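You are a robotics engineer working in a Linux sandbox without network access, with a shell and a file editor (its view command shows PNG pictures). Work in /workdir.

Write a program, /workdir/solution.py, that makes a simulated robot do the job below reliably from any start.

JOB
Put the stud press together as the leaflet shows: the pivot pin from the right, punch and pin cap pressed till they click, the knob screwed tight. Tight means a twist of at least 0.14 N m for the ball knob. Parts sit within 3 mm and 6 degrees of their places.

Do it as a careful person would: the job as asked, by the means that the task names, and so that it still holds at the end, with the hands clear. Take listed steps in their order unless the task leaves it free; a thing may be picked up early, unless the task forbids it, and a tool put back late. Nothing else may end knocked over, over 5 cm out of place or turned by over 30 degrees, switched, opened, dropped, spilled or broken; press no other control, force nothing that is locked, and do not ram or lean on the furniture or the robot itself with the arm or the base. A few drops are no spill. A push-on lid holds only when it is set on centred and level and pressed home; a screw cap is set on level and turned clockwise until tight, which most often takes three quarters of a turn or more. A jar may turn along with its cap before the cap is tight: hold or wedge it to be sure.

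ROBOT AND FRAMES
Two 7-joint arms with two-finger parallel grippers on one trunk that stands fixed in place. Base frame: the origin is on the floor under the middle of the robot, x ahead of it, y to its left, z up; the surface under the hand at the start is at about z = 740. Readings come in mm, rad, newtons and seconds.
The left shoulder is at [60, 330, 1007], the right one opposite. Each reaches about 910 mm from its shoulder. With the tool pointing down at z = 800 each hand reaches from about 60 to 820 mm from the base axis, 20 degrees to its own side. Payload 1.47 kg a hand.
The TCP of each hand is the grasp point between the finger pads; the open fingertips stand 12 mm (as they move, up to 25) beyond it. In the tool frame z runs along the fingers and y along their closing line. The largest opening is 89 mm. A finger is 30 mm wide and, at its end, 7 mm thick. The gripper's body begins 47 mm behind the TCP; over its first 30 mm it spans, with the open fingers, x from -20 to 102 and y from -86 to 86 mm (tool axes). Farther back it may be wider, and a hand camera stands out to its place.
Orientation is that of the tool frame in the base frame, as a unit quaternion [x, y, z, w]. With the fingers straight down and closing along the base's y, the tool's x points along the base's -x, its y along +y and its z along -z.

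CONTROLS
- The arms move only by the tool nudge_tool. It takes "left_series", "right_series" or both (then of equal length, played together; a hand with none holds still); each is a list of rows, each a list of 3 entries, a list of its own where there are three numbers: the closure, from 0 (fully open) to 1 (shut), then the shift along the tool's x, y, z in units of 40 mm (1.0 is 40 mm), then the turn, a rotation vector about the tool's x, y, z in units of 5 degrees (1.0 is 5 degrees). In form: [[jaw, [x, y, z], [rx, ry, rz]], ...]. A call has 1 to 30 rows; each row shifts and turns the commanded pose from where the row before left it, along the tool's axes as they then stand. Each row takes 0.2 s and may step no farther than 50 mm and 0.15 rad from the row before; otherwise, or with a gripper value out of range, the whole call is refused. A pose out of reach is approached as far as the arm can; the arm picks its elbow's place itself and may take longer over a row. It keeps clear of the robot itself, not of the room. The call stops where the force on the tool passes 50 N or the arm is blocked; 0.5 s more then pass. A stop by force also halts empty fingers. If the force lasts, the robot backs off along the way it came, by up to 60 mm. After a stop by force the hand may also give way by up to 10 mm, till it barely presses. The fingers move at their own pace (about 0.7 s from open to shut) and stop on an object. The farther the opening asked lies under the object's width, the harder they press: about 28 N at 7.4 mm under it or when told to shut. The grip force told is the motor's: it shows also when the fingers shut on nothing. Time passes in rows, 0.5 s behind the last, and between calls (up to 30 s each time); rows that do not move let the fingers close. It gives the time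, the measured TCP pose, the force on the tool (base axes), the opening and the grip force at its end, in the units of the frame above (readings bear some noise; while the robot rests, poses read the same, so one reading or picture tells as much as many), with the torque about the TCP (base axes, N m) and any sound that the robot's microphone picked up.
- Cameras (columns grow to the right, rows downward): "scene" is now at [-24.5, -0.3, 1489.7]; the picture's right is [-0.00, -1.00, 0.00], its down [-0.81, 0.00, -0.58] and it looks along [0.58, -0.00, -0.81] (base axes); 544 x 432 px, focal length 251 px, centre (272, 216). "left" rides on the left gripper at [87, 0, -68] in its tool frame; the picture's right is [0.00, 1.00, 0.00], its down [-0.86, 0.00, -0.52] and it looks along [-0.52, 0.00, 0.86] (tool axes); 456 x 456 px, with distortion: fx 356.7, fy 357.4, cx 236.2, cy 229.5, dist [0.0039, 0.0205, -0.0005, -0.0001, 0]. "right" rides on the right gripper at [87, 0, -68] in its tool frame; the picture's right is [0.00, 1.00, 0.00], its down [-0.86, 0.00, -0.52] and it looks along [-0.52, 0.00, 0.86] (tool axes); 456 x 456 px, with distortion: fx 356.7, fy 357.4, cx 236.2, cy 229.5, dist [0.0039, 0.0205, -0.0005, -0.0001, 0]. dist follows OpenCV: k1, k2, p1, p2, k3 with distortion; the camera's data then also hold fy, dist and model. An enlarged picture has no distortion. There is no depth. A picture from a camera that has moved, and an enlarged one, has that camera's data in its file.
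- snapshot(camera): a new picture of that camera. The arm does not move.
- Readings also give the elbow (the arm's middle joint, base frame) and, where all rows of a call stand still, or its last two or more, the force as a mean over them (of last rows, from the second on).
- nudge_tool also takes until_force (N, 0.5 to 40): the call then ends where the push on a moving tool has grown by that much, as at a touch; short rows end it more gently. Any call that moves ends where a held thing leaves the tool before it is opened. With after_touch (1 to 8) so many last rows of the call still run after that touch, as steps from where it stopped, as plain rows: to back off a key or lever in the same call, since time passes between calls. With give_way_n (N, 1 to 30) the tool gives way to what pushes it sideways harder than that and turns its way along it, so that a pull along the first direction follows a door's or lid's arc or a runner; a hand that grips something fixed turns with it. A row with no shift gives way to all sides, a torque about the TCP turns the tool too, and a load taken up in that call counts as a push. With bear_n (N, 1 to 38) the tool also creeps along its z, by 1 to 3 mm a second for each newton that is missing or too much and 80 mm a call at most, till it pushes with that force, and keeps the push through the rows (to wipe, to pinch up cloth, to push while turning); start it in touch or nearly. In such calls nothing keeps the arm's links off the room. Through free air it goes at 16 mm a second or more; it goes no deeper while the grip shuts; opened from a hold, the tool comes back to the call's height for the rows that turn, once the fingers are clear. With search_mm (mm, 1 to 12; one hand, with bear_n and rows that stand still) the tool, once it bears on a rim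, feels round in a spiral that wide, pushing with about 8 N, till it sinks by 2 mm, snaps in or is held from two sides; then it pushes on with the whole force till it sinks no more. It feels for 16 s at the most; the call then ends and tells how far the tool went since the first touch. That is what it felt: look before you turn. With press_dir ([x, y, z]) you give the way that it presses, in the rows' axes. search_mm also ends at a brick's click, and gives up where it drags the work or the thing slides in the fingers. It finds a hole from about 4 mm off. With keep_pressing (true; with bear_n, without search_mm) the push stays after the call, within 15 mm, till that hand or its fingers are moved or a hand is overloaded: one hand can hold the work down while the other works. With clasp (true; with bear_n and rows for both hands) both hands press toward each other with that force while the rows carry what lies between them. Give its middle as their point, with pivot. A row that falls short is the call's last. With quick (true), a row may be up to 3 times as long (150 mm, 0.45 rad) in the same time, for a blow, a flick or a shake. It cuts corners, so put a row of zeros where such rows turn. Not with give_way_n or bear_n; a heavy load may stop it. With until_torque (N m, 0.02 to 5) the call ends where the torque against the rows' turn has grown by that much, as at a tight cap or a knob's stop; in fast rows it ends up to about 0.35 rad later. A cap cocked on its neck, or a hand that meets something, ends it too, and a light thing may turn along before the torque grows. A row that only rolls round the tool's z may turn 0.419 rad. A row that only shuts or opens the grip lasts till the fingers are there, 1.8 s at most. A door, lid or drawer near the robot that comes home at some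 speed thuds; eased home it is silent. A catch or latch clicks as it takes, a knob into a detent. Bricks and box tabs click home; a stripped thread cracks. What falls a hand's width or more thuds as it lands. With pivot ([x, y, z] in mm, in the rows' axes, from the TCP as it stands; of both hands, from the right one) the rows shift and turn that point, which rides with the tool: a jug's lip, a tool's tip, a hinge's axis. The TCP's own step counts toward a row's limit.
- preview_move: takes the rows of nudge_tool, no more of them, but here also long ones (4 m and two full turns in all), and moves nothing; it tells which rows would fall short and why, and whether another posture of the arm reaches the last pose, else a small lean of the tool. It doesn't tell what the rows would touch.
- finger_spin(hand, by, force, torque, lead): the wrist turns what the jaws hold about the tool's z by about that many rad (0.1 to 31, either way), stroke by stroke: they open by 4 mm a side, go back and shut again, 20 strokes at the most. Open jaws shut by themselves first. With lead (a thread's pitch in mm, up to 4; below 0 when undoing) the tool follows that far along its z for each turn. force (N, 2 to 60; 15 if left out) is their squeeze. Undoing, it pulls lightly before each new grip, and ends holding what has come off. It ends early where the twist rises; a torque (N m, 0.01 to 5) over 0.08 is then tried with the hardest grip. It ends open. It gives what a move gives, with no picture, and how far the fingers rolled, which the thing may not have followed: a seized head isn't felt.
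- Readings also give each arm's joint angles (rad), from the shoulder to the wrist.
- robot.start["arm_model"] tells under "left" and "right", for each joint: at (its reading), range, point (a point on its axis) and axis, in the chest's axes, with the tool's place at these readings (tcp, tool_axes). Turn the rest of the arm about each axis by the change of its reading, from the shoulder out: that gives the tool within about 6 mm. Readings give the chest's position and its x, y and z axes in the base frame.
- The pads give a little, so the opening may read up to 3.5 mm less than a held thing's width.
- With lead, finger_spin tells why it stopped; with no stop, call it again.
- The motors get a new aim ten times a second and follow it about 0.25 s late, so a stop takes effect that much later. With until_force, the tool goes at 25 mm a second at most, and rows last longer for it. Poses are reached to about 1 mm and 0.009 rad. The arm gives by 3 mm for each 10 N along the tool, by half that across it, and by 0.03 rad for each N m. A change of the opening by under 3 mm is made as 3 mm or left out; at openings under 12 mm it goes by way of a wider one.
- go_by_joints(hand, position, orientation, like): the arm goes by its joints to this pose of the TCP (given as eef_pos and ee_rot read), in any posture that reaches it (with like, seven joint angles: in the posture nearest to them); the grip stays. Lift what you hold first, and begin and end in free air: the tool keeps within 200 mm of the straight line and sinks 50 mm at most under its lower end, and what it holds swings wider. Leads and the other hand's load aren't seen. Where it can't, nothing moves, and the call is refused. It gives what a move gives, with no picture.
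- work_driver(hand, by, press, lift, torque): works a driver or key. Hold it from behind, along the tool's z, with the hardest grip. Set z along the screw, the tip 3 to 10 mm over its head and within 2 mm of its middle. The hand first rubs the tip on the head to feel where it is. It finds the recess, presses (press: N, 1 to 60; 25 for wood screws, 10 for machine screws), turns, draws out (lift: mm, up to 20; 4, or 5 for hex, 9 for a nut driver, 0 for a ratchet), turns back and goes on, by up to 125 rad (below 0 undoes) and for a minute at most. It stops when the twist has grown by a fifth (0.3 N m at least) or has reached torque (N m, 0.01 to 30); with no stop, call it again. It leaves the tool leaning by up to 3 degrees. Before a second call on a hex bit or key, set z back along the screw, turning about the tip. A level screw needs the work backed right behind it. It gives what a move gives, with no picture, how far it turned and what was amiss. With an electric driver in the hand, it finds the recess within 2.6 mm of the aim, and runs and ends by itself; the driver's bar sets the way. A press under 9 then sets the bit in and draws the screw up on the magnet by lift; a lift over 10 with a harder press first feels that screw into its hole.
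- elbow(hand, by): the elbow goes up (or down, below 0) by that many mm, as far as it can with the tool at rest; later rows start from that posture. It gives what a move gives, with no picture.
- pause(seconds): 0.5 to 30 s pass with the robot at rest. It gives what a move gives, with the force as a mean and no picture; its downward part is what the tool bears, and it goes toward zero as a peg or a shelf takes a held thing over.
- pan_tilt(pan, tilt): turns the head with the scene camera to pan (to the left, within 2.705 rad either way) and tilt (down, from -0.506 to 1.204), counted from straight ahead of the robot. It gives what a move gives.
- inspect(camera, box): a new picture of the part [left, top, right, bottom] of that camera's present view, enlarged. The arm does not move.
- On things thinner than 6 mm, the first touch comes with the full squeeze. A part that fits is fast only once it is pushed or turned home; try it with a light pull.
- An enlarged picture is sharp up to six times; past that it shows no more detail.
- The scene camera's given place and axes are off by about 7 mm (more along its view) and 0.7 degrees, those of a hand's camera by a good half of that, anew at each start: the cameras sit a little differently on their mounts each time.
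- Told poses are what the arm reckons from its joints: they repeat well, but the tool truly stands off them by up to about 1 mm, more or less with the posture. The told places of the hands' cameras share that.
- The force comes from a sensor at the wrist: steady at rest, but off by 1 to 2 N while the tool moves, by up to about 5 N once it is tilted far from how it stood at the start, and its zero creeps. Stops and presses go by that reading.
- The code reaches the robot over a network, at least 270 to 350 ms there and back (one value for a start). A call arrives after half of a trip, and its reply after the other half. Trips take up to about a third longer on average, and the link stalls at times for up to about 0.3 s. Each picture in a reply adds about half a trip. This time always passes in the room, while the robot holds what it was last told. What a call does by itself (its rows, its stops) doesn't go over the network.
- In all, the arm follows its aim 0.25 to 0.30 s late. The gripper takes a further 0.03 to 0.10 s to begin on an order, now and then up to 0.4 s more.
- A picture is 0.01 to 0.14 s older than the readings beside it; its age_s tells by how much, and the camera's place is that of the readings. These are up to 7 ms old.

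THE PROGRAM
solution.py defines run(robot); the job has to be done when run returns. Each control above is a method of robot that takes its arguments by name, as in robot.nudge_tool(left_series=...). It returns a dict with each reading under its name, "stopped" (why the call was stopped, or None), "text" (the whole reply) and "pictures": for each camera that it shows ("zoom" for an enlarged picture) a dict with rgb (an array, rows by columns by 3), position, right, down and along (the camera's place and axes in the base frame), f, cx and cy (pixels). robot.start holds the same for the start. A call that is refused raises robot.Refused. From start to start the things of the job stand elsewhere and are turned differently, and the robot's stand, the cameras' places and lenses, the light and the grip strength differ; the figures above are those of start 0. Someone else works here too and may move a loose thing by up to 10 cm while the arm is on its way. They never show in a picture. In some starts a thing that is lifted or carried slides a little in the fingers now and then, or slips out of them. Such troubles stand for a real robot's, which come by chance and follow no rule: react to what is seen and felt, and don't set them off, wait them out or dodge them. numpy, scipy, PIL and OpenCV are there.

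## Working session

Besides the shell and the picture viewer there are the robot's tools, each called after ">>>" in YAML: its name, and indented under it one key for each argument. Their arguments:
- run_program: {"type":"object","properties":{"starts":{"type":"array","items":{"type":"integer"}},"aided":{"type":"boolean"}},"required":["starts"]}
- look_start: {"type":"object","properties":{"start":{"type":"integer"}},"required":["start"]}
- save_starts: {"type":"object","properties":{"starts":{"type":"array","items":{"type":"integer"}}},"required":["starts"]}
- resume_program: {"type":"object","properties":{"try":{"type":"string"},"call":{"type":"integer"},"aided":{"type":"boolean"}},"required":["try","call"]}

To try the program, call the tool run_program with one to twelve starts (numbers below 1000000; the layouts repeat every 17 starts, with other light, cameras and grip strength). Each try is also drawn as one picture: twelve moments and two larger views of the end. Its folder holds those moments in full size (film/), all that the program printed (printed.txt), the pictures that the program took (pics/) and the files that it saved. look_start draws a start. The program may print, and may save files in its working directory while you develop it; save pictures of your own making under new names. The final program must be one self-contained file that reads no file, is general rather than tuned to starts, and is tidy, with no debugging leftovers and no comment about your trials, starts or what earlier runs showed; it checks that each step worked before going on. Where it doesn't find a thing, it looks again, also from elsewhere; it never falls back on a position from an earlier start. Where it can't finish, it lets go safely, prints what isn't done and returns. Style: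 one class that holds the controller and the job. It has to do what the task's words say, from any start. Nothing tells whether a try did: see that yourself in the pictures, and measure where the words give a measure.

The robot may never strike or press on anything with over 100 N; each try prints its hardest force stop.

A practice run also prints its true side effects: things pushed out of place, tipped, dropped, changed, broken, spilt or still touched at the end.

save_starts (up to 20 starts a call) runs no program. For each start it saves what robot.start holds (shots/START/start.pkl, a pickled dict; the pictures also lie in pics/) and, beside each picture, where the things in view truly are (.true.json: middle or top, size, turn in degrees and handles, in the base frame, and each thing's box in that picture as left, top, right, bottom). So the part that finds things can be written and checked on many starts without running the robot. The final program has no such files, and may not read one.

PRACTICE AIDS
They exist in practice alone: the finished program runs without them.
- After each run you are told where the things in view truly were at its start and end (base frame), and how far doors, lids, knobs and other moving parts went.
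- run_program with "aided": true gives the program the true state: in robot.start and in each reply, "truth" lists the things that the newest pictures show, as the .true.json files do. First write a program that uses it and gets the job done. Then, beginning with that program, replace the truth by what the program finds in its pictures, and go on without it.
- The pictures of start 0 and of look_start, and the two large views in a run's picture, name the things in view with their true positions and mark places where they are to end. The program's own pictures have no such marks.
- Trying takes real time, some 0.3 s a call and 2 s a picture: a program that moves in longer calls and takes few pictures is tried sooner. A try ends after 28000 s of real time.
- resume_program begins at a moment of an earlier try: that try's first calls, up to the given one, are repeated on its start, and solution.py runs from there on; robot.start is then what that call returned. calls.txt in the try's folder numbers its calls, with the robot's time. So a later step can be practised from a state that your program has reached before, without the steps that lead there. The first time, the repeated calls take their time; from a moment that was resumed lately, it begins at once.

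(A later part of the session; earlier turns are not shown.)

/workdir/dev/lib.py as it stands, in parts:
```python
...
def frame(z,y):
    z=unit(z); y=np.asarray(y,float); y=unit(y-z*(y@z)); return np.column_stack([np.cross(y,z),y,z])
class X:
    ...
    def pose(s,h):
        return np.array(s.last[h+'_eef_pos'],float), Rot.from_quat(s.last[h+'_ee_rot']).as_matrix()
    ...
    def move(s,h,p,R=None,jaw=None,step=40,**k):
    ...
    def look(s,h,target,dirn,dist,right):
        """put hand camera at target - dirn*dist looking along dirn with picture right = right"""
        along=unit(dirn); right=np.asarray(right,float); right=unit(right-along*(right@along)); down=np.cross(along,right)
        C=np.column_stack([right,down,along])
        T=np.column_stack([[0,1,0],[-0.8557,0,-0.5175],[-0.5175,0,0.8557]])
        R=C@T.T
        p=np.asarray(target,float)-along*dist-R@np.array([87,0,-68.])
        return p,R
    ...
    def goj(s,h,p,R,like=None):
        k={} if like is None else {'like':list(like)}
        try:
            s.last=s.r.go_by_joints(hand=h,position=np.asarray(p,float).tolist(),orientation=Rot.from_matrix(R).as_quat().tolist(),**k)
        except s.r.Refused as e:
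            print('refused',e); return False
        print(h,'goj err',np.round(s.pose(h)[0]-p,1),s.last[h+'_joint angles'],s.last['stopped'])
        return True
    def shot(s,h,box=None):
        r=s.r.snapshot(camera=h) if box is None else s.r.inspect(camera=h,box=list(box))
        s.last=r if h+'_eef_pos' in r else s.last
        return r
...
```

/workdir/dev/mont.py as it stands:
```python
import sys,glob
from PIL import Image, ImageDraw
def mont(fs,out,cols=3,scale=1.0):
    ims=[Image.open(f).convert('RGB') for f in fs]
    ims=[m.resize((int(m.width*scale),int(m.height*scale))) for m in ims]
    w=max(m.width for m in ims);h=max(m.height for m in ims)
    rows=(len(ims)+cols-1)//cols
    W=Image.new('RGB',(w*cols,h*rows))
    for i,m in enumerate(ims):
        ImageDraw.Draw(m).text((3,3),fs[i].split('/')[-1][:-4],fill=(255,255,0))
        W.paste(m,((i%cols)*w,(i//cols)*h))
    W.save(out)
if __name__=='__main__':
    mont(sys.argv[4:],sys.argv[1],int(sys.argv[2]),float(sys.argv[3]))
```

View /workdir/m1.png

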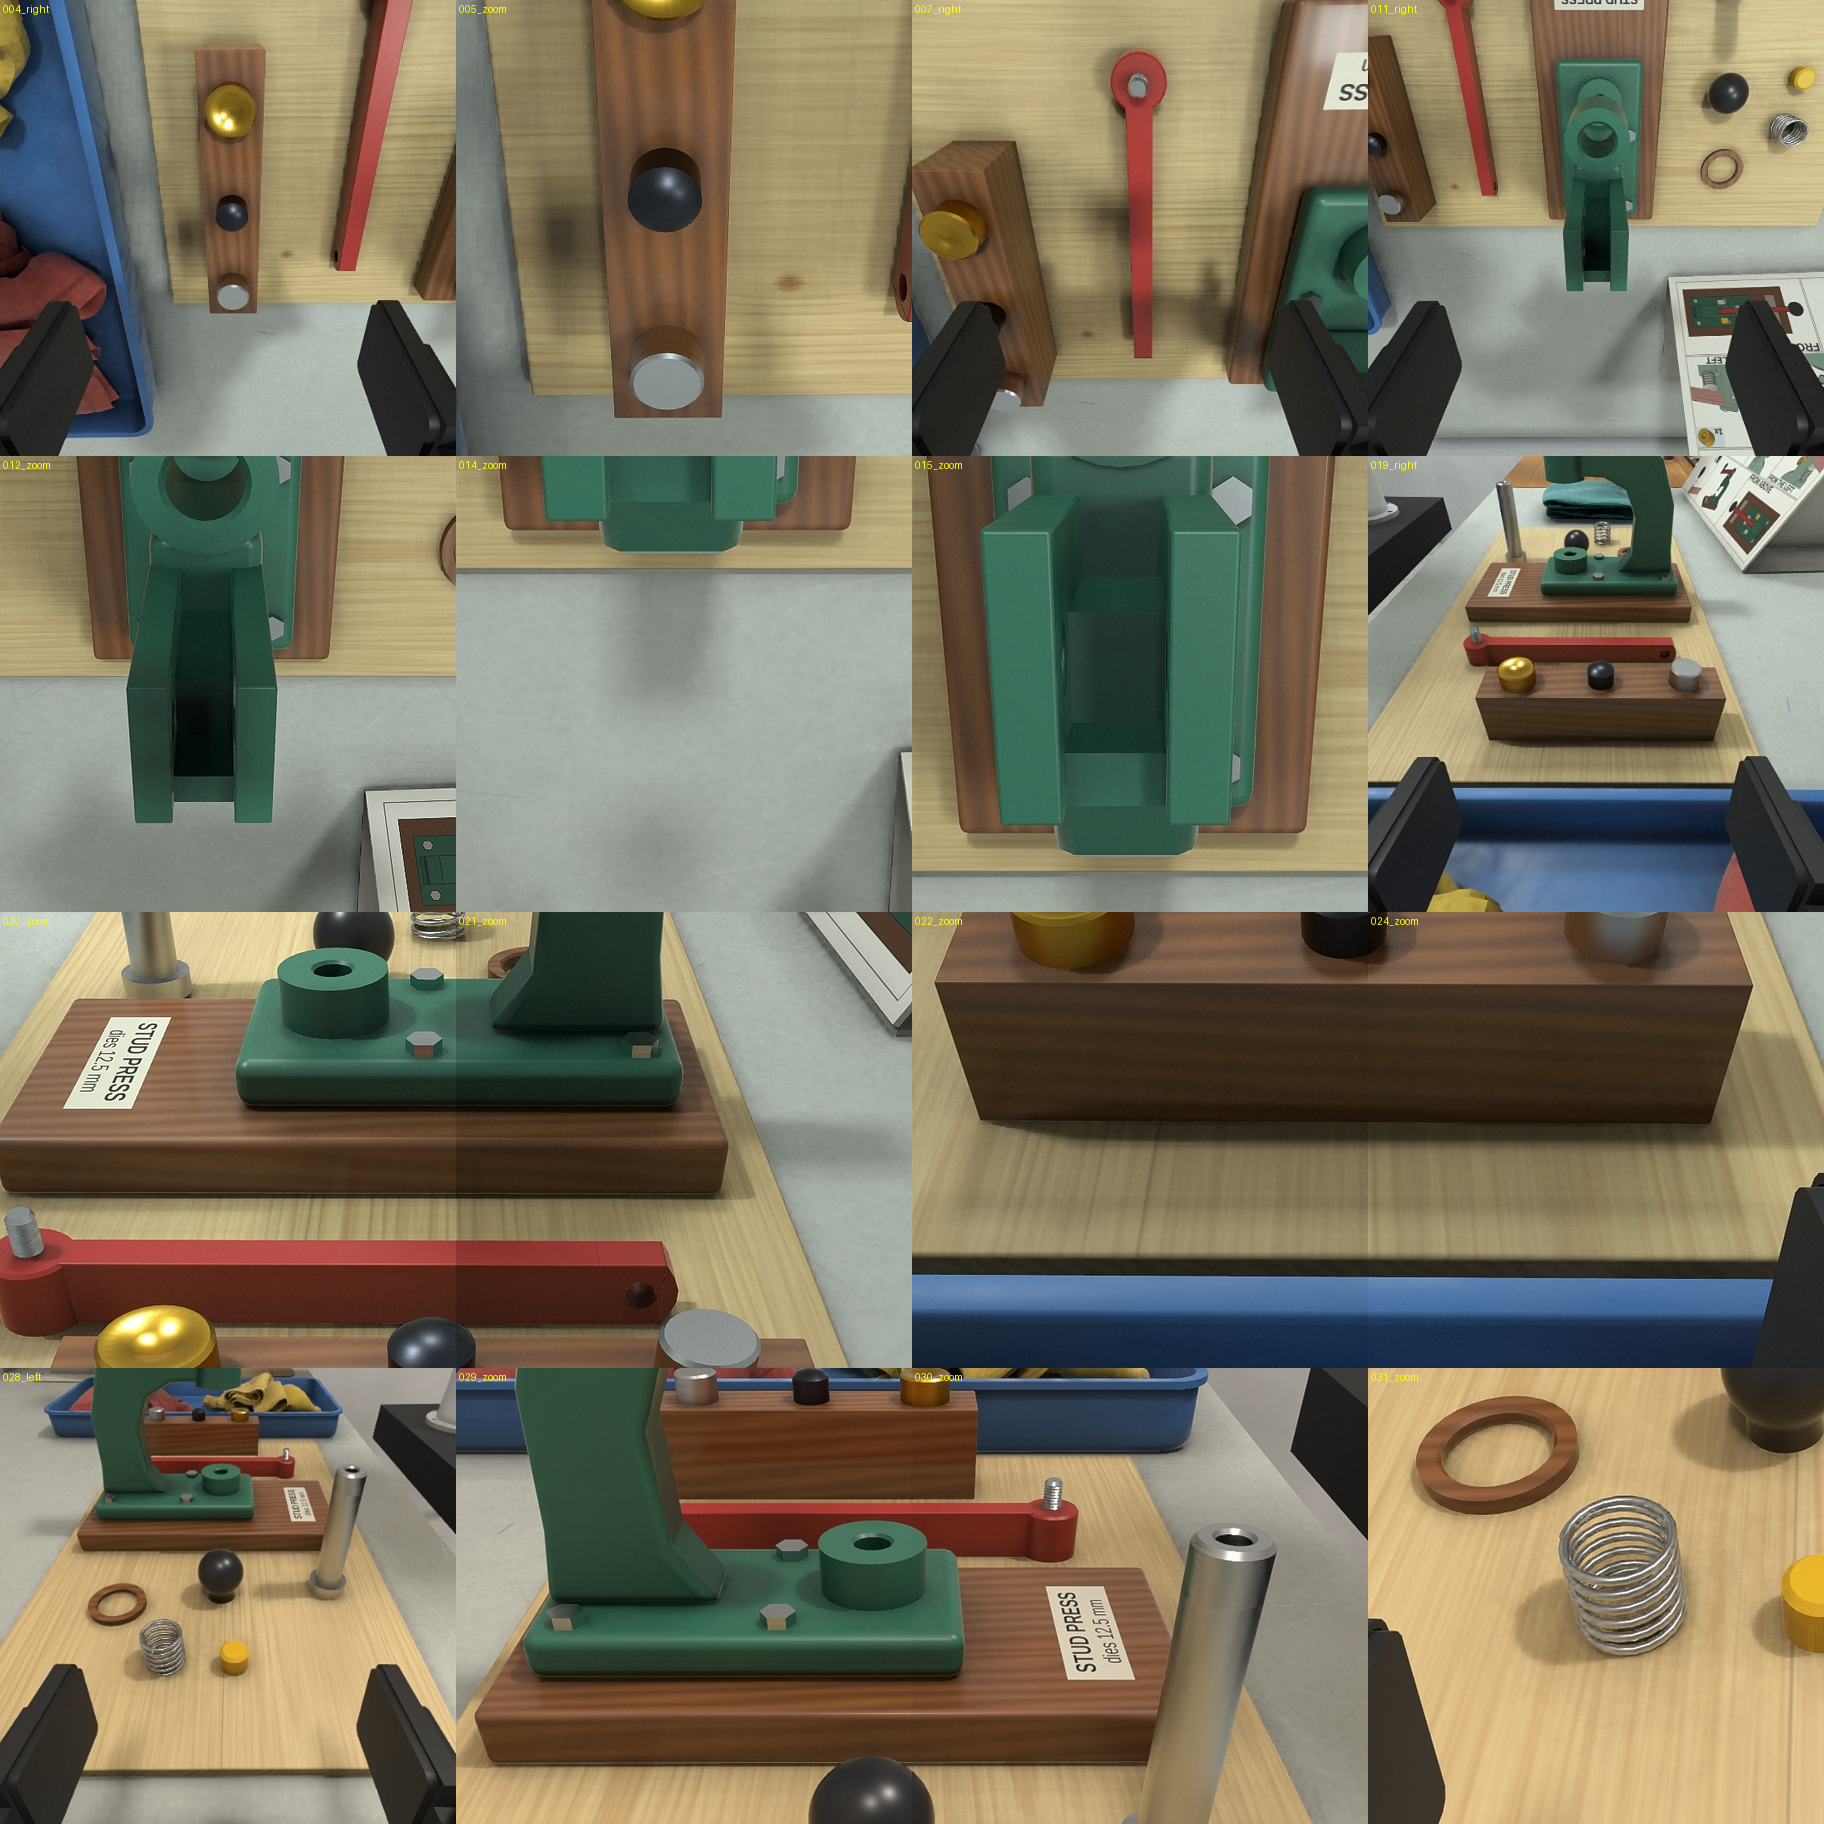

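```bash
cd /workdir
cat > dev/meas.py <<'E'
import json,numpy as np
def cam(f):
    c=json.load(open(f)); return c
def ray(c,u,v):
    return np.array(c['position']), np.array(c['along'])+np.array(c['right'])*(u-c['cx'])/c['f']+np.array(c['down'])*(v-c['cy'])/c.get('fy',c['f'])
def hit(c,u,v,ax,val):
    o,d=ray(c,u,v); return np.round(o+d*(val-o[ax])/d[ax],1)
E
python3 - <<'E'
import sys; sys.path.insert(0,'dev')
from meas import *
c=cam('runs/005_start10/pics/006_zoom.json')
def h(n,u,v,y): print(n,hit(c,u/1.6,v/1.6,1,y))
yf=10-15
h('fork top front',580,316,yf);h('fork top back',780,316,yf);h('hole',675,391,yf);h('hole l',649,391,yf);h('hole r',701,391,yf)
h('fork base front',592,678,yf);h('fork base back',778,678,yf)
h('guide top ctr',482,638,10);h('guide top l',387,645,10);h('guide top r',578,638,10);h('bore ch l',421,638,10);h('bore ch r',544,638,10);h('bore l',432,645,10)
h('guide bottom near',480,857,-10);h('guide top near',478,658,-10)
h('seat top ctr',511,1133,10);h('seat l',427,1140,10);h('seat r',598,1133,10);h('seat hole l',477,1133,10);h('seat hole r',544,1133,10)
h('seat bottom near',515,1245,-10)
for n,u,v in [('a',672,829),('b',780,880),('c',832,990),('d',818,1165),('e',762,1228),('f',1020,1228),('g',1012,935),('h',948,760)]: h(n,u,v,yf)
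h('plate front',342,1325,10-37);h('plate back',1058,1325,10-37);h('plate bot',700,1358,10-37);h('plate top',700,1292,10-33)
h('plinth back top',1143,1445,10-55)
h('ram top',250,786,115);h('ram top l',213,795,115);h('ram top r',287,790,115);h('head l',229,1075,115);h('head r',332,1070,115);h('head top near',280,1098,101);h('head bot near',282,1122,101)
c=cam('runs/005_start10/pics/015_zoom.json')
def g(n,u,v,ax,val): print(n,hit(c,u/1.3,v/1.3,ax,val))
for n,u,v in [('fl',511,306),('fli',556,306),('fri',624,306),('fr',668,306),('bl',521,263),('br',662,263)]: g(n,u,v,2,966)
g('wall top front',592,304,0,525);g('wall top back',592,296,0,530);g('shelf front',592,403,0,503);g('shelf back',592,381,0,523)
for n,u,v in [('guide l',499,648),('guide r',686,648),('guide ch l',534,643),('ch r',650,643),('bore l',542,648),('bore r',642,648)]: g(n,u,v,2,895)
E
```

```text
fork top front [491.   -5.  962.5]
fork top back [524.2  -5.  962.6]
hole [506.6  -5.  950.5]
hole l [502.2  -5.  950.5]
hole r [511.   -5.  950.5]
fork base front [490.9  -5.  900.8]
fork base back [524.3  -5.  900.9]
guide top ctr [468.9  10.  904.6]
guide top l [451.   10.  903.2]
guide top r [486.9  10.  904.7]
bore ch l [457.4  10.  904.6]
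bore ch r [480.5  10.  904.6]
bore l [459.4  10.  903.2]
guide bottom near [469.9 -10.  868.3]
guide top near [471.7 -10.  905.6]
seat top ctr [468.9  10.  798.5]
seat l [451.1  10.  796.7]
seat r [487.2  10.  798.5]
seat hole l [461.8  10.  798.4]
seat hole r [475.9  10.  798.5]
seat bottom near [472.1 -10.  784.8]
a [504.8  -5.  872.1]
b [524.9  -5.  861.9]
c [535.1  -5.  839.2]
d [533.   -5.  800.4]
e [521.8  -5.  785.6]
f [574.3  -5.  785.7]
g [569.   -5.  850.8]
h [555.3  -5.  885.6]
plate front [441.1 -27.  778.6]
plate back [578.5 -27.  779.1]
plate bot [509.8 -27.  771.2]
plate top [509.8 -23.  783.4]
plinth back top [591.6 -45.  766.7]
ram top [385.6 115.  840.3]
ram top l [375.4 115.  837.8]
ram top r [395.3 115.  839.2]
head l [370.3 115.  753.6]
head r [399.8 115.  755.3]
head top near [389.  101.  754.3]
head bot near [388.8 101.  746.7]
fl [477.9  28.  966. ]
fli [477.8  20.2 966. ]
fri [477.6   8.6 966. ]
fr [477.5   1.1 966. ]
bl [508.7  28.2 966. ]
br [508.2   1.1 966. ]
wall top front [525.   14.9 953.7]
wall top back [530.   15.  954.1]
shelf front [503.   14.8 940. ]
shelf back [523.   15.1 937.9]
guide l [483.3  34.1 895. ]
guide r [483.   -4.1 895. ]
guide ch l [485.3  27.1 895. ]
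ch r [485.1   3.2 895. ]
bore l [483.2  25.3 895. ]
bore r [483.1   4.9 895. ]
```

```bash
cd /workdir; cat > dev/e1.py <<'E'
def run(robot):
    x=X(robot)
    D=frame([0,0,-1],[0,1,0])
    x.move('right',[400,-300,1150],D)
    x.move('left',[450,50,1080],D,jaw=0.8)
    x.move('left',[450,50,1080],D,jaw=0.8)
    # right camera looks at the left gripper from the right side, level
    p,R=x.look('right',[430,50,1130],[0,1,-0.0],300,[1,0,0])
    x.goj('right',p,R)
    r=x.shot('right'); x.shot('right',[186,240,336,390]); x.shot('right',[120,40,350,270])
    print(x.last['left_eef_pos'],x.last['left_ee_rot'],x.last['left_grip_width'])
    R2=frame([0,0,-1],[1,0,0])
    x.move('left',[450,50,1080],R2)
    for j in (0.8,0.0,0.5,1.0):
        x.move('left',[450,50,1080],R2,jaw=j);x.move('left',[450,50,1080],R2,jaw=j)
        print(x.last['left_eef_pos'],x.last['left_ee_rot'],x.last['left_grip_width'])
        x.shot('right',[130,120,390,380])
        x.shot('left')
    for j in np.arange(0,1.01,.1):
        r=robot.nudge_tool(left_series=[[float(j),[0,0,0],[0,0,0]]])
        print(round(j,2),r['left_grip_width'],r['left_gripper_force'],r['time'],list(r.get('pictures',{}).keys()))
    print(r['text'])
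E
cat dev/lib.py dev/e1.py > solution.py
```

```text
(no output)
```

>>> run_program:
  starts: [10]

```text
start 10: the program ran to its end; ended at 42 s after 35 calls; force stops 0; side effects: none; picture: runs/007_start10/film.png
truly, at the start (base frame, mm): cup die middle [450.0, -185.0, 791.0], turned -90.0 degrees; return spring middle [502.0, 187.0, 762.0], turned 178.0 degrees; press ram middle [385.0, 115.0, 797.0], turned 103.0 degrees; press lever middle [476.0, -105.0, 765.0], turned -90.0 degrees; pivot pin middle [560.0, -185.0, 777.0], turned 90.0 degrees; stud punch middle [505.0, -185.0, 792.0], turned -90.0 degrees; pin cap middle [458.0, 190.0, 756.0], turned -12.0 degrees; ball knob middle [468.0, 122.0, 768.0], turned 131.0 degrees; press frame middle [480.0, 10.0, 857.0], turned -90.0 degrees; press board middle [475.0, 10.0, 765.0], turned -90.0 degrees; folded teal t-shirt middle [485.0, 386.0, 770.0], turned -89.0 degrees; yellow t-shirt middle [410.0, -377.0, 766.0], its own corners (two of the hem, then the upper outer ends) [[466.0, -332.0, 760.0], [463.0, -364.0, 745.0], [407.0, -349.0, 745.0], [464.0, -481.0, 745.0]], the middle of its top edge [376.0, -393.0, 748.0], 23% lying open; folded teal t-shirt middle [491.0, 391.0, 750.0], turned -91.0 degrees
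truly, at the end (base frame, mm): cup die middle [450.0, -185.0, 791.0], turned -90.0 degrees; return spring middle [502.0, 187.0, 762.0], turned 178.0 degrees; press ram middle [385.0, 115.0, 797.0], turned 103.0 degrees; press lever middle [476.0, -105.0, 765.0], turned -90.0 degrees; pivot pin middle [560.0, -185.0, 777.0], turned 90.0 degrees; stud punch middle [505.0, -185.0, 792.0], turned -90.0 degrees; ball knob middle [468.0, 122.0, 768.0], turned 131.0 degrees; press frame middle [480.0, 10.0, 857.0], turned -90.0 degrees; press board middle [475.0, 10.0, 765.0], turned -90.0 degrees; yellow t-shirt middle [410.0, -377.0, 766.0], its own corners (two of the hem, then the upper outer ends) [[466.0, -332.0, 760.0], [463.0, -364.0, 745.0], [407.0, -349.0, 745.0], [464.0, -481.0, 745.0]], the middle of its top edge [376.0, -393.0, 748.0], 23% lying open; shirt tray middle [520.0, -385.0, 760.0], turned -90.0 degrees
right err [ 0.8  0.8 -0.2] 0.0 [1.047, -0.574, -0.632, 1.904, -0.33, 1.71, -2.693]
left err [-0.6  0.6  1. ] 0.11 [1.089, 0.003, -0.468, 1.712, 0.002, 1.428, -2.522]
left err [ 0.3 -0.6 -1.2] 0.11 [1.087, 0.009, -0.468, 1.712, 0.003, 1.424, -2.524]
refused it found no way there; nothing moved
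[450.3, 49.4, 1078.8] [0.001, 1.0, 0.0, 0.0] 17.6
left err [-1.7  0.   0. ] 7.87 [3.063, -1.573, -0.63, 1.583, -1.553, 2.51, -3.063]
left err [-2.9 -0.3 -0.2] 7.87 [3.063, -1.569, -0.634, 1.585, -1.552, 2.51, -3.06]
left err [-3.8 -0.4 -0.3] 7.38 [3.061, -1.571, -0.634, 1.587, -1.548, 2.508, -3.065]
[446.2, 49.6, 1079.7] [0.66, 0.751, 0.001, -0.001] 17.6
left err [-5.1  0.2 -0.1] 7.29 [3.06, -1.573, -0.632, 1.593, -1.543, 2.51, -3.06]
left err [-6.6  0.1 -0.4] 6.9 [3.06, -1.573, -0.634, 1.597, -1.539, 2.51, -3.063]
[443.4, 50.1, 1079.6] [0.663, 0.748, 0.001, 0.001] 88.8
left err [-6.9  0.  -0.6] 6.9 [3.058, -1.573, -0.634, 1.599, -1.538, 2.508, -3.061]
left err [-7.9 -0.1 -1.9] 6.9 [3.058, -1.576, -0.634, 1.606, -1.536, 2.508, -3.058]
[442.1, 49.9, 1078.1] [0.663, 0.748, 0.001, 0.001] 44.8
left err [-9.4 -0.1 -1.6] 6.49 [3.056, -1.578, -0.635, 1.609, -1.531, 2.506, -3.06]
left err [-9.4 -0.1 -1.5] 6.49 [3.056, -1.576, -0.635, 1.609, -1.531, 2.506, -3.06]
[440.6, 49.9, 1078.5] [0.666, 0.746, 0.001, 0.001] 0.0
0.0 88.8 0.1 28.0 []
0.1 79.6 0.0 29.3 []
0.2 70.8 0.1 30.5 []
0.3 61.6 0.0 31.9 []
0.4 53.6 0.2 33.1 []
0.5 44.8 0.0 34.4 []
0.6 35.6 0.0 35.7 []
0.7 26.8 0.1 37.0 []
0.8 17.6 0.0 38.2 []
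0.9 9.6 0.1 40.0 []
1.0 0.0 22.4 41.2 []
time: 41.2
left_eef_pos: [440.1, 50.7, 1079.1]
left_ee_rot: [0.667, 0.745, -0.004, 0.0]
left_ft_force: [-0.1, 0.0, -0.2]
left_mean force: [-0.04, 0.02, -0.22]
left_ft_torque: [0.01, -0.01, 0.0]
left_grip_width: 0.0
left_gripper_force: 22.4
left_joint angles: [3.053, -1.578, -0.632, 1.609, -1.524, 2.505, -3.058]
left_elbow: [354.9, 325.0, 1046.9]
right_eef_pos: [400.5, -299.0, 1150.1]
right_ee_rot: [0.0, 1.0, 0.0, 0.001]
right_ft_force: [0.2, -0.1, 0.2]
right_mean force: [0.26, -0.04, 0.19]
right_ft_torque: [0.01, 0.03, -0.01]
right_grip_width: 88.8
right_gripper_force: 0.0
right_joint angles: [1.047, -0.574, -0.63, 1.904, -0.33, 1.71, -2.691]
right_elbow: [25.1, -452.8, 1276.0]
left joints allow a turn about the tool's z of: [0.0, -6.109]
chest position: [0.2, -0.1, 1007.0]
chest axes: [[1.0, 0.0, 0.0], [0.0, 1.0, 0.0], [0.0, 0.0, 1.0]]
head pan, tilt: [0.126, 0.986]
```

```bash
cd /workdir
cat > dev/kin.py <<'E'
import numpy as np
from scipy.spatial.transform import Rotation as Rot
class Kin:
    def __init__(s,start,h):
        m=start['arm_model'][h]
        c=np.array(start['chest position']); A=np.array(start['chest axes']).T
        s.at=np.array(m['at']); s.lim=np.array(m['range'])
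        s.pt=np.array(m['point'])@A.T+c; s.ax=np.array(m['axis'])@A.T; s.ax/=np.linalg.norm(s.ax,axis=1)[:,None]
        s.p0=A@np.array(m['tcp'])+c; s.R0=Rot.from_matrix(A@np.array(m['tool_axes']).T).as_matrix()
    def fk(s,q):
        q=np.atleast_2d(q); n=len(q)
        R=np.broadcast_to(np.eye(3),(n,3,3)); t=np.zeros((n,3)); P=[];A=[]
        for i in range(7):
            P.append(R@s.pt[i]+t); A.append(R@s.ax[i])
            K=np.cross(np.eye(3),s.ax[i]); a=(q[:,i]-s.at[i])[:,None,None]
            Ri=np.eye(3)+np.sin(a)*K+(1-np.cos(a))*(K@K)
            t=t+(R@(s.pt[i]-Ri@s.pt[i])[...,None])[...,0]; R=R@Ri
        return R@s.p0+t,R@s.R0,np.stack(P,1),np.stack(A,1)
    def ik(s,p,R,q,it=40,m=0.1):
        q=np.atleast_2d(q).copy()
        for _ in range(it):
            pp,RR,P,A=s.fk(q)
            e=np.concatenate([(p-pp)/300,Rot.from_matrix(R@RR.transpose(0,2,1)).as_rotvec()],1)
            J=np.concatenate([np.cross(A,pp[:,None]-P)/300,A],2).transpose(0,2,1)
            dq=(J.transpose(0,2,1)@np.linalg.solve(J@J.transpose(0,2,1)+1e-3*np.eye(6),e[...,None]))[...,0]
            dq*=np.minimum(1,0.5/np.maximum(abs(dq).max(1),1e-9))[:,None]
            q=np.clip(q+dq,s.lim[:,0]+m,s.lim[:,1]-m)
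        return q,np.linalg.norm(e,axis=1)<3e-3
    def solve(s,p,R,near,n=200):
        rng=np.random.default_rng(0)
        q0=np.vstack([near,rng.uniform(s.lim[:,0],s.lim[:,1],(n,7))])
        q,ok=s.ik(p,R,q0); q=q[ok]
        return q[np.argsort(np.linalg.norm(q-near,axis=1))]
E
cat > dev/e1.py <<'E'
def run(robot):
    x=X(robot)
    K={h:Kin(robot.start,h) for h in ('left','right')}
    def go(h,p,R):
        q=K[h].solve(np.array(p,float),R,np.array(x.last[h+'_joint angles']))
        P=K[h].fk(q)[2]; q=q[P[:,:,2].min(1)>950]
        print('like',q[0].round(2)); t=x.last['time']
        x.goj(h,p,R,q[0]); print('  dt',x.last['time']-t,'fk err',(K[h].fk(np.array(x.last[h+'_joint angles']))[0][0]-x.pose(h)[0]).round(1))
    D=frame([0,0,-1],[0,1,0])
    x.move('right',[400,-300,1150],D)
    x.move('left',[450,80,1080],D,jaw=0.8)
    x.move('left',[450,80,1080],D,jaw=0.8)
    p,R=x.look('right',[440,80,1130],[0,1,-0.05],340,[1,0,0])
    go('right',p,R)
    r=x.shot('right'); x.shot('right',[186,220,316,350]); x.shot('right',[110,40,370,300])
    print(x.last['left_eef_pos'],x.last['left_ee_rot'],x.last['left_grip_width'])
    R2=frame([0,0,-1],[-1,0,0])
    go('left',[440,80,1080],R2)
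    for j in (0.8,0.0,0.5,1.0):
        x.last=robot.nudge_tool(left_series=[[float(j),[0,0,0],[0,0,0]]])
        print(x.last['left_eef_pos'],x.last['left_ee_rot'],x.last['left_grip_width'])
        x.shot('right',[116,110,356,350])
        x.shot('left')
    x.shot('right')
E
cat dev/lib.py dev/kin.py dev/e1.py > solution.py
```

```text
(no output)
```

>>> run_program:
  starts: [10]
  aided: true

```text
start 10: the program ran to its end; ended at 20 s after 21 calls; force stops 0; side effects: none; picture: runs/008_start10/film.png
truly, at the start (base frame, mm): cup die middle [450.0, -185.0, 791.0], turned -90.0 degrees; return spring middle [502.0, 187.0, 762.0], turned 178.0 degrees; press ram middle [385.0, 115.0, 797.0], turned 103.0 degrees; press lever middle [476.0, -105.0, 765.0], turned -90.0 degrees; pivot pin middle [560.0, -185.0, 777.0], turned 90.0 degrees; stud punch middle [505.0, -185.0, 792.0], turned -90.0 degrees; pin cap middle [458.0, 190.0, 756.0], turned -12.0 degrees; ball knob middle [468.0, 122.0, 768.0], turned 131.0 degrees; press frame middle [480.0, 10.0, 857.0], turned -90.0 degrees; press board middle [475.0, 10.0, 765.0], turned -90.0 degrees; folded teal t-shirt middle [485.0, 386.0, 770.0], turned -89.0 degrees; yellow t-shirt middle [410.0, -377.0, 766.0], its own corners (two of the hem, then the upper outer ends) [[466.0, -332.0, 760.0], [463.0, -364.0, 745.0], [407.0, -349.0, 745.0], [464.0, -481.0, 745.0]], the middle of its top edge [376.0, -393.0, 748.0], 23% lying open; folded teal t-shirt middle [491.0, 391.0, 750.0], turned -91.0 degrees
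truly, at the end (base frame, mm): cup die middle [450.0, -185.0, 791.0], turned -90.0 degrees; return spring middle [502.0, 187.0, 762.0], turned 178.0 degrees; press ram middle [385.0, 115.0, 797.0], turned 103.0 degrees; press lever middle [476.0, -105.0, 765.0], turned -90.0 degrees; pivot pin middle [560.0, -185.0, 777.0], turned 90.0 degrees; stud punch middle [505.0, -185.0, 792.0], turned -90.0 degrees; pin cap middle [458.0, 190.0, 756.0], turned -12.0 degrees; ball knob middle [468.0, 122.0, 768.0], turned 131.0 degrees; press frame middle [480.0, 10.0, 857.0], turned -90.0 degrees; press board middle [475.0, 10.0, 765.0], turned -90.0 degrees; yellow t-shirt middle [410.0, -377.0, 766.0], its own corners (two of the hem, then the upper outer ends) [[466.0, -332.0, 760.0], [463.0, -364.0, 745.0], [407.0, -349.0, 745.0], [464.0, -481.0, 745.0]], the middle of its top edge [376.0, -393.0, 748.0], 23% lying open; shirt tray middle [520.0, -385.0, 760.0], turned -90.0 degrees; folded teal t-shirt middle [485.0, 386.0, 770.0], turned -89.0 degrees
right err [-0.3  0.2  0.5] 0.26 [1.047, -0.579, -0.63, 1.904, -0.328, 1.712, -2.693]
left err [ 0.3  0.1 -0.4] 0.16 [1.08, -0.059, -0.494, 1.777, -0.03, 1.419, -2.55]
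left err [ 0.  -0.2  0. ] 0.16 [1.082, -0.061, -0.492, 1.777, -0.03, 1.417, -2.548]
like [ 1.57 -1.12 -1.59  2.47  1.13  1.11 -2.37]
refused it found no way there; nothing moved
  dt 0.0 fk err [ 0.5 -0.8  0.3]
[450.0, 79.8, 1080.0] [0.001, 1.0, 0.0, 0.001] 17.6
like [ 1.04 -0.09 -0.43  1.81 -0.04  1.42 -0.96]
left goj err [ 0.4 -0.2 -0.2] [0.984, -0.087, -0.382, 1.808, -0.033, 1.414, -0.962] None
  dt 4.8 fk err [ 0.4  0.1 -0.2]
[440.5, 79.9, 1079.8] [-0.707, 0.708, -0.001, 0.001] 17.6
[440.5, 79.9, 1079.8] [-0.707, 0.708, -0.001, 0.001] 88.8
[440.5, 79.9, 1079.8] [-0.707, 0.708, -0.001, 0.001] 44.8
[440.5, 79.9, 1079.8] [-0.707, 0.708, -0.001, 0.001] 0.0
```

```bash
cd /workdir; cat > dev/e1.py <<'E'
def run(robot):
    x=X(robot)
    K={h:Kin(robot.start,h) for h in ('left','right')}
    def go(h,p,R):
        q=K[h].solve(np.array(p,float),R,np.array(x.last[h+'_joint angles']))
        P=K[h].fk(q)[2]; q=q[P[:,:,2].min(1)>900]
        for k in (0,len(q)//3,2*len(q)//3):
            print('like',q[k].round(2)); t=x.last['time']
            if x.goj(h,p,R,q[k]):
                print('  dt',x.last['time']-t,'fk err',(K[h].fk(np.array(x.last[h+'_joint angles']))[0][0]-x.pose(h)[0]).round(1)); return
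    D=frame([0,0,-1],[0,1,0])
    x.move('right',[400,-300,1150],D)
    x.move('left',[400,200,1100],D,jaw=0.8)
    go('left',[380,20,1030],frame([0,-1,0],[0,0,1]))
    p,R=x.look('right',[380,70,1030],[0,1,-0.6],330,[1,0,0])
    go('right',p,R)
    # roll the left hand so that its closing line points at the camera, then across
    go('left',[380,20,1030],frame([0,-0.514,-0.857],[0,-0.857,0.514]))
    print(x.last['left_eef_pos'],x.last['left_ee_rot'],x.last['left_grip_width'])
    r=x.shot('right'); x.shot('right',[176,200,296,320]); x.shot('right',[110,40,370,300])
    go('left',[380,20,1030],frame([0,-0.514,-0.857],[-1,0,0]))
    for j in (0.8,0.0,0.5,1.0):
        x.last=robot.nudge_tool(left_series=[[float(j),[0,0,0],[0,0,0]]])
        print(x.last['left_eef_pos'],x.last['left_ee_rot'],x.last['left_grip_width'])
        x.shot('right',[116,110,356,350])
        x.shot('left')
    x.shot('right')
E
cat dev/lib.py dev/kin.py dev/e1.py > solution.py
```

```text
(no output)
```

>>> run_program:
  starts: [10]
  aided: true

```text
start 10: the program ran to its end; ended at 27 s after 22 calls; force stops 0; side effects: none; picture: runs/009_start10/film.png
truly, at the start (base frame, mm): cup die middle [450.0, -185.0, 791.0], turned -90.0 degrees; return spring middle [502.0, 187.0, 762.0], turned 178.0 degrees; press ram middle [385.0, 115.0, 797.0], turned 103.0 degrees; press lever middle [476.0, -105.0, 765.0], turned -90.0 degrees; pivot pin middle [560.0, -185.0, 777.0], turned 90.0 degrees; stud punch middle [505.0, -185.0, 792.0], turned -90.0 degrees; pin cap middle [458.0, 190.0, 756.0], turned -12.0 degrees; ball knob middle [468.0, 122.0, 768.0], turned 131.0 degrees; press frame middle [480.0, 10.0, 857.0], turned -90.0 degrees; press board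 middle [475.0, 10.0, 765.0], turned -90.0 degrees; folded teal t-shirt middle [485.0, 386.0, 770.0], turned -89.0 degrees; yellow t-shirt middle [410.0, -377.0, 766.0], its own corners (two of the hem, then the upper outer ends) [[466.0, -332.0, 760.0], [463.0, -364.0, 745.0], [407.0, -349.0, 745.0], [464.0, -481.0, 745.0]], the middle of its top edge [376.0, -393.0, 748.0], 23% lying open; folded teal t-shirt middle [491.0, 391.0, 750.0], turned -91.0 degrees
truly, at the end (base frame, mm): cup die middle [450.0, -185.0, 791.0], turned -90.0 degrees; return spring middle [502.0, 187.0, 762.0], turned 178.0 degrees; press ram middle [385.0, 115.0, 797.0], turned 103.0 degrees; press lever middle [476.0, -105.0, 765.0], turned -90.0 degrees; pivot pin middle [560.0, -185.0, 777.0], turned 90.0 degrees; stud punch middle [505.0, -185.0, 792.0], turned -90.0 degrees; pin cap middle [458.0, 190.0, 756.0], turned -12.0 degrees; ball knob middle [468.0, 122.0, 768.0], turned 131.0 degrees; press frame middle [480.0, 10.0, 857.0], turned -90.0 degrees; press board middle [475.0, 10.0, 765.0], turned -90.0 degrees; yellow t-shirt middle [410.0, -377.0, 766.0], its own corners (two of the hem, then the upper outer ends) [[466.0, -332.0, 760.0], [463.0, -364.0, 745.0], [407.0, -349.0, 745.0], [464.0, -481.0, 745.0]], the middle of its top edge [376.0, -393.0, 748.0], 23% lying open
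right err [-0.3  0.2  0.5] 0.26 [1.047, -0.579, -0.63, 1.904, -0.328, 1.712, -2.693]
left err [0.4 0.3 0.5] 0.26 [1.018, -0.449, -0.497, 2.03, -0.211, 1.511, -2.567]
like [ 1.05 -0.24 -0.79  2.62  1.68  1.26 -0.92]
left goj err [-0.1 -0.3 -0.2] [1.002, -0.23, -0.742, 2.62, 1.691, 1.279, -0.918] None
  dt 3.2 fk err [ 0.4  0.3 -0.6]
like [ 0.89 -0.68 -0.92  2.6   1.16  1.22 -2.09]
right goj err [ 0.3 -0.5 -0.5] [0.89, -0.689, -0.927, 2.599, 1.157, 1.213, -2.089] None
  dt 2.8 fk err [ 0.5 -0.3  0.5]
like [ 0.73 -0.34 -0.12  2.34  0.52  0.89  0.32]
left goj err [ 0.4 -0.1  0.5] [0.728, -0.339, -0.126, 2.334, 0.52, 0.89, 0.326] None
  dt 2.5 fk err [ 0.5  0.3 -0.2]
[380.4, 19.9, 1030.5] [0.964, 0.001, 0.0, 0.267] 17.6
like [ 0.96 -0.36 -0.33  2.35  0.42  0.85 -1.18]
left goj err [ 0.1  0.1 -0.2] [0.937, -0.361, -0.309, 2.349, 0.436, 0.85, -1.185] None
  dt 4.399999999999999 fk err [-0.3 -0.4 -0.1]
[380.0, 20.1, 1029.9] [0.683, -0.68, 0.191, 0.189] 17.6
[380.0, 20.1, 1029.9] [0.683, -0.68, 0.191, 0.189] 88.4
[380.0, 20.1, 1029.9] [0.683, -0.68, 0.191, 0.189] 44.8
[380.0, 20.1, 1029.9] [0.683, -0.68, 0.191, 0.189] 0.0
```

```bash
cd /workdir; python3 dev/mont.py m1.png 4 1 $(ls runs/009_start10/pics/*.png | grep -v /000_ )
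```

```text
(no output)
```

View /workdir/m1.png

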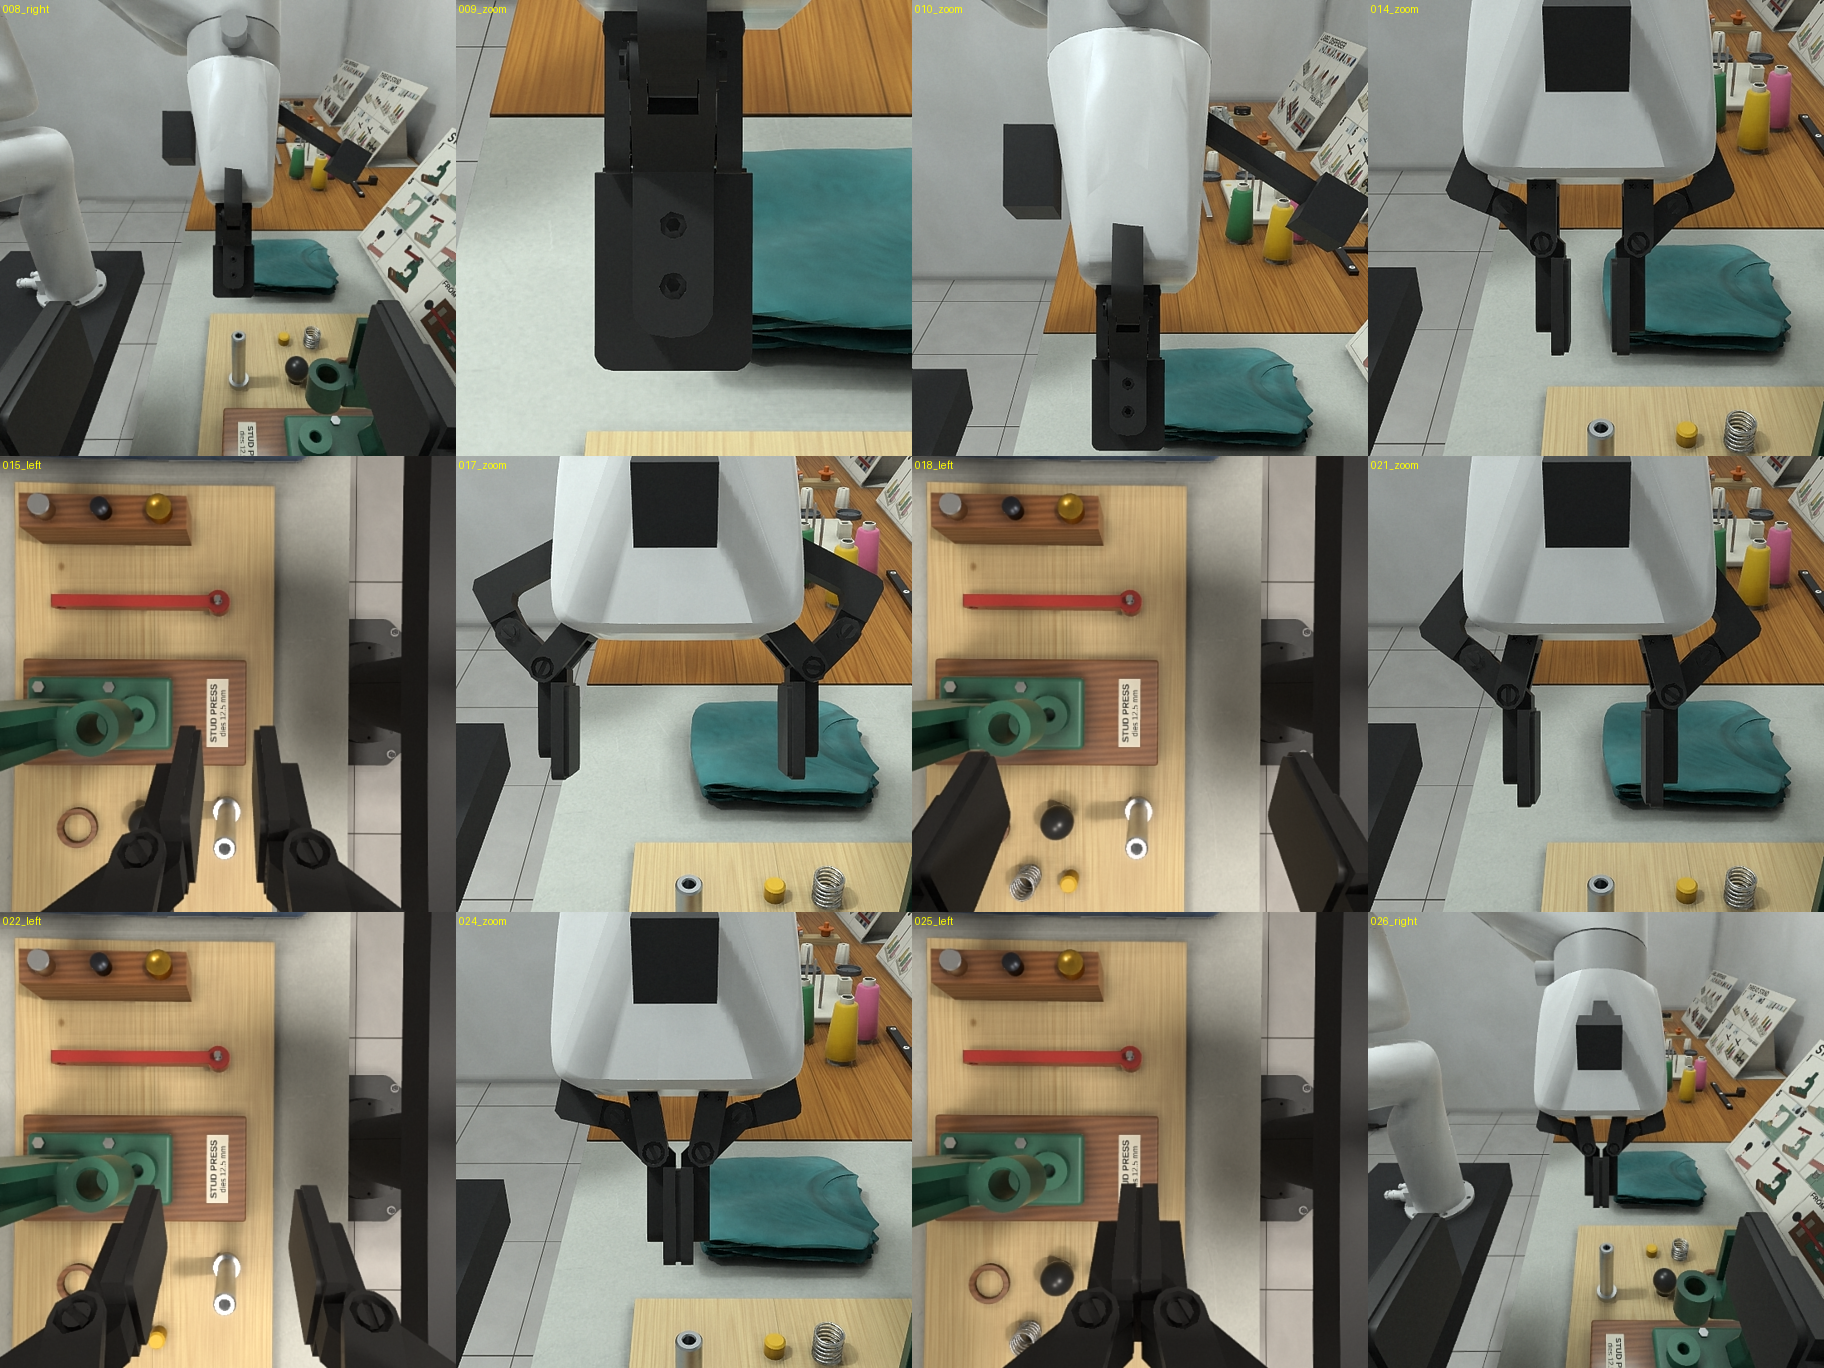

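```bash
cd /workdir; python3 - <<'E'
import sys; sys.path.insert(0,'dev')
from meas import *
from scipy.spatial.transform import Rotation as Rot
def th(f,p,q,u,v,ax,val):
    c=cam('runs/009_start10/pics/'+f+'.json'); o,d=ray(c,u,v); R=Rot.from_quat(q).as_matrix()
    o=R.T@(o-np.array(p)); d=R.T@d
    return np.round(o+d*(val-o[ax])/d[ax],1)
p=[380.4,19.9,1030.5];q=[0.964,0.001,0,0.267]
print('side')
for n,u,v,y in [('pad tipL',595-456,370,-14),('pad tipR',752-456,370,-14),('pad rootL',595-456,172,-14),('back tip',672-456,337,-20),('backL',632-456,300,-20),('link L',604-456,50,-14),('link R',743-456,50,-14)]:
    print(n,th('009_zoom',p,q,u,v,1,y))
for n,u,v,y in [('body botL',1081-912,280,-40),('body botR',1195-912,275,-40),('body topL',1048-912,55,0),('body topR',1212-912,55,0),('box tl',1003-912,124,-15),('box bl',1003-912,207,-15),('box r',1060-912,207,-15),('cam a',1326-912,173,-12),('cam b',1286-912,232,-12),('cam c',1330-912,253,0),('stalk',1210-912,113,0),('stalk',1208-912,137,0)]:
    print(n,th('010_zoom',p,q,u,v,1,y))
for n,u,v,y in [('cam far',372,157,-12),('fl L',188,30,0),('fl R',279,30,0),('knob',237,33,-45)]:
    print(n,th('008_right',p,q,u,v,1,y))
p=[380.0,20.1,1029.9];q=[0.683,-0.68,0.191,0.189]
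print('front')
for f,ox,oy,pts in [('014_zoom',1368,0,[('tipL out',1551,354,-15),('tipL in',1564,354,-15),('tipR in',1617,354,-15),('back',1536,331,-8),('knuckle',1446,190,-5),('pivot',1541,243,-15),('body L',1463,150,-15),('body bot',1590,180,-20),('box',1545,91,-53),('box',1630,91,-53)]),
  ('017_zoom',456,456,[('tipL',558,778,-15),('tipR',800,778,-15),('knuckle',473,582,-5),('pivot',543,667,-15)]),
  ('021_zoom',1368,456,[('tipL',1525,806,-15),('knuckle',1420,628,-5),('pivot',1508,694,-15)]),
  ('024_zoom',456,912,[('tipL',670,1264,-15),('knuckle',556,1112,-5),('pivot',654,1153,-15)])]:
    for n,u,v,x in pts: print(f,n,th(f,p,q,u-ox,v-oy,0,x))
E
```

```text
side
pad tipL [-18.8 -14.   32.2]
pad tipR [ 15.9 -14.   32.3]
pad rootL [-18.8 -14.  -11.6]
back tip [ -1.8 -20.   26. ]
backL [-10.9 -20.   17.6]
link L [-16.8 -14.  -38.6]
link R [ 14.  -14.  -38.6]
body botL [-26.  -40.  -51.5]
body botR [ 33.4 -40.  -54.1]
body topL [ -37.7    0.  -150.9]
body topR [  37.1    0.  -151. ]
box tl [ -61.3  -15.  -124.4]
box bl [-61.4 -15.  -84.6]
box r [-34.  -15.  -84.6]
cam a [  92.9  -12.  -100.2]
cam b [ 73.8 -12.  -72.1]
cam c [ 91.    0.  -60.6]
stalk [  36.1    0.  -124.5]
stalk [  35.2    0.  -113.6]
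cam far [114.6 -12.  -85.2]
fl L [ -37.4    0.  -184.2]
fl R [  35.4    0.  -184.3]
knob [   2.1  -45.  -206.4]
front
014_zoom tipL out [-15.   18.8  31.1]
014_zoom tipL in [-15.   13.   31.2]
014_zoom tipR in [-15.  -10.5  31.3]
014_zoom back [-8.  24.8 19.8]
014_zoom knuckle [ -5.   62.9 -41.3]
014_zoom pivot [-15.   23.1 -18.2]
014_zoom body L [-15.   57.5 -59.6]
014_zoom body bot [-20.    1.2 -46.4]
014_zoom box [-53.   23.6 -93.4]
014_zoom box [-53.  -18.9 -93.2]
017_zoom tipL [-15.   54.7  16.7]
017_zoom tipR [-15.  -52.8  17.2]
017_zoom knuckle [ -5.   88.9 -68.9]
017_zoom pivot [-15.   61.1 -32.6]
021_zoom tipL [-15.   30.3  29.3]
021_zoom knuckle [ -5.   74.  -49.1]
021_zoom pivot [-15.   37.7 -20.5]
024_zoom tipL [-15.    5.   30.3]
024_zoom knuckle [ -5.   53.5 -37. ]
024_zoom pivot [-15.   11.9 -19. ]
```

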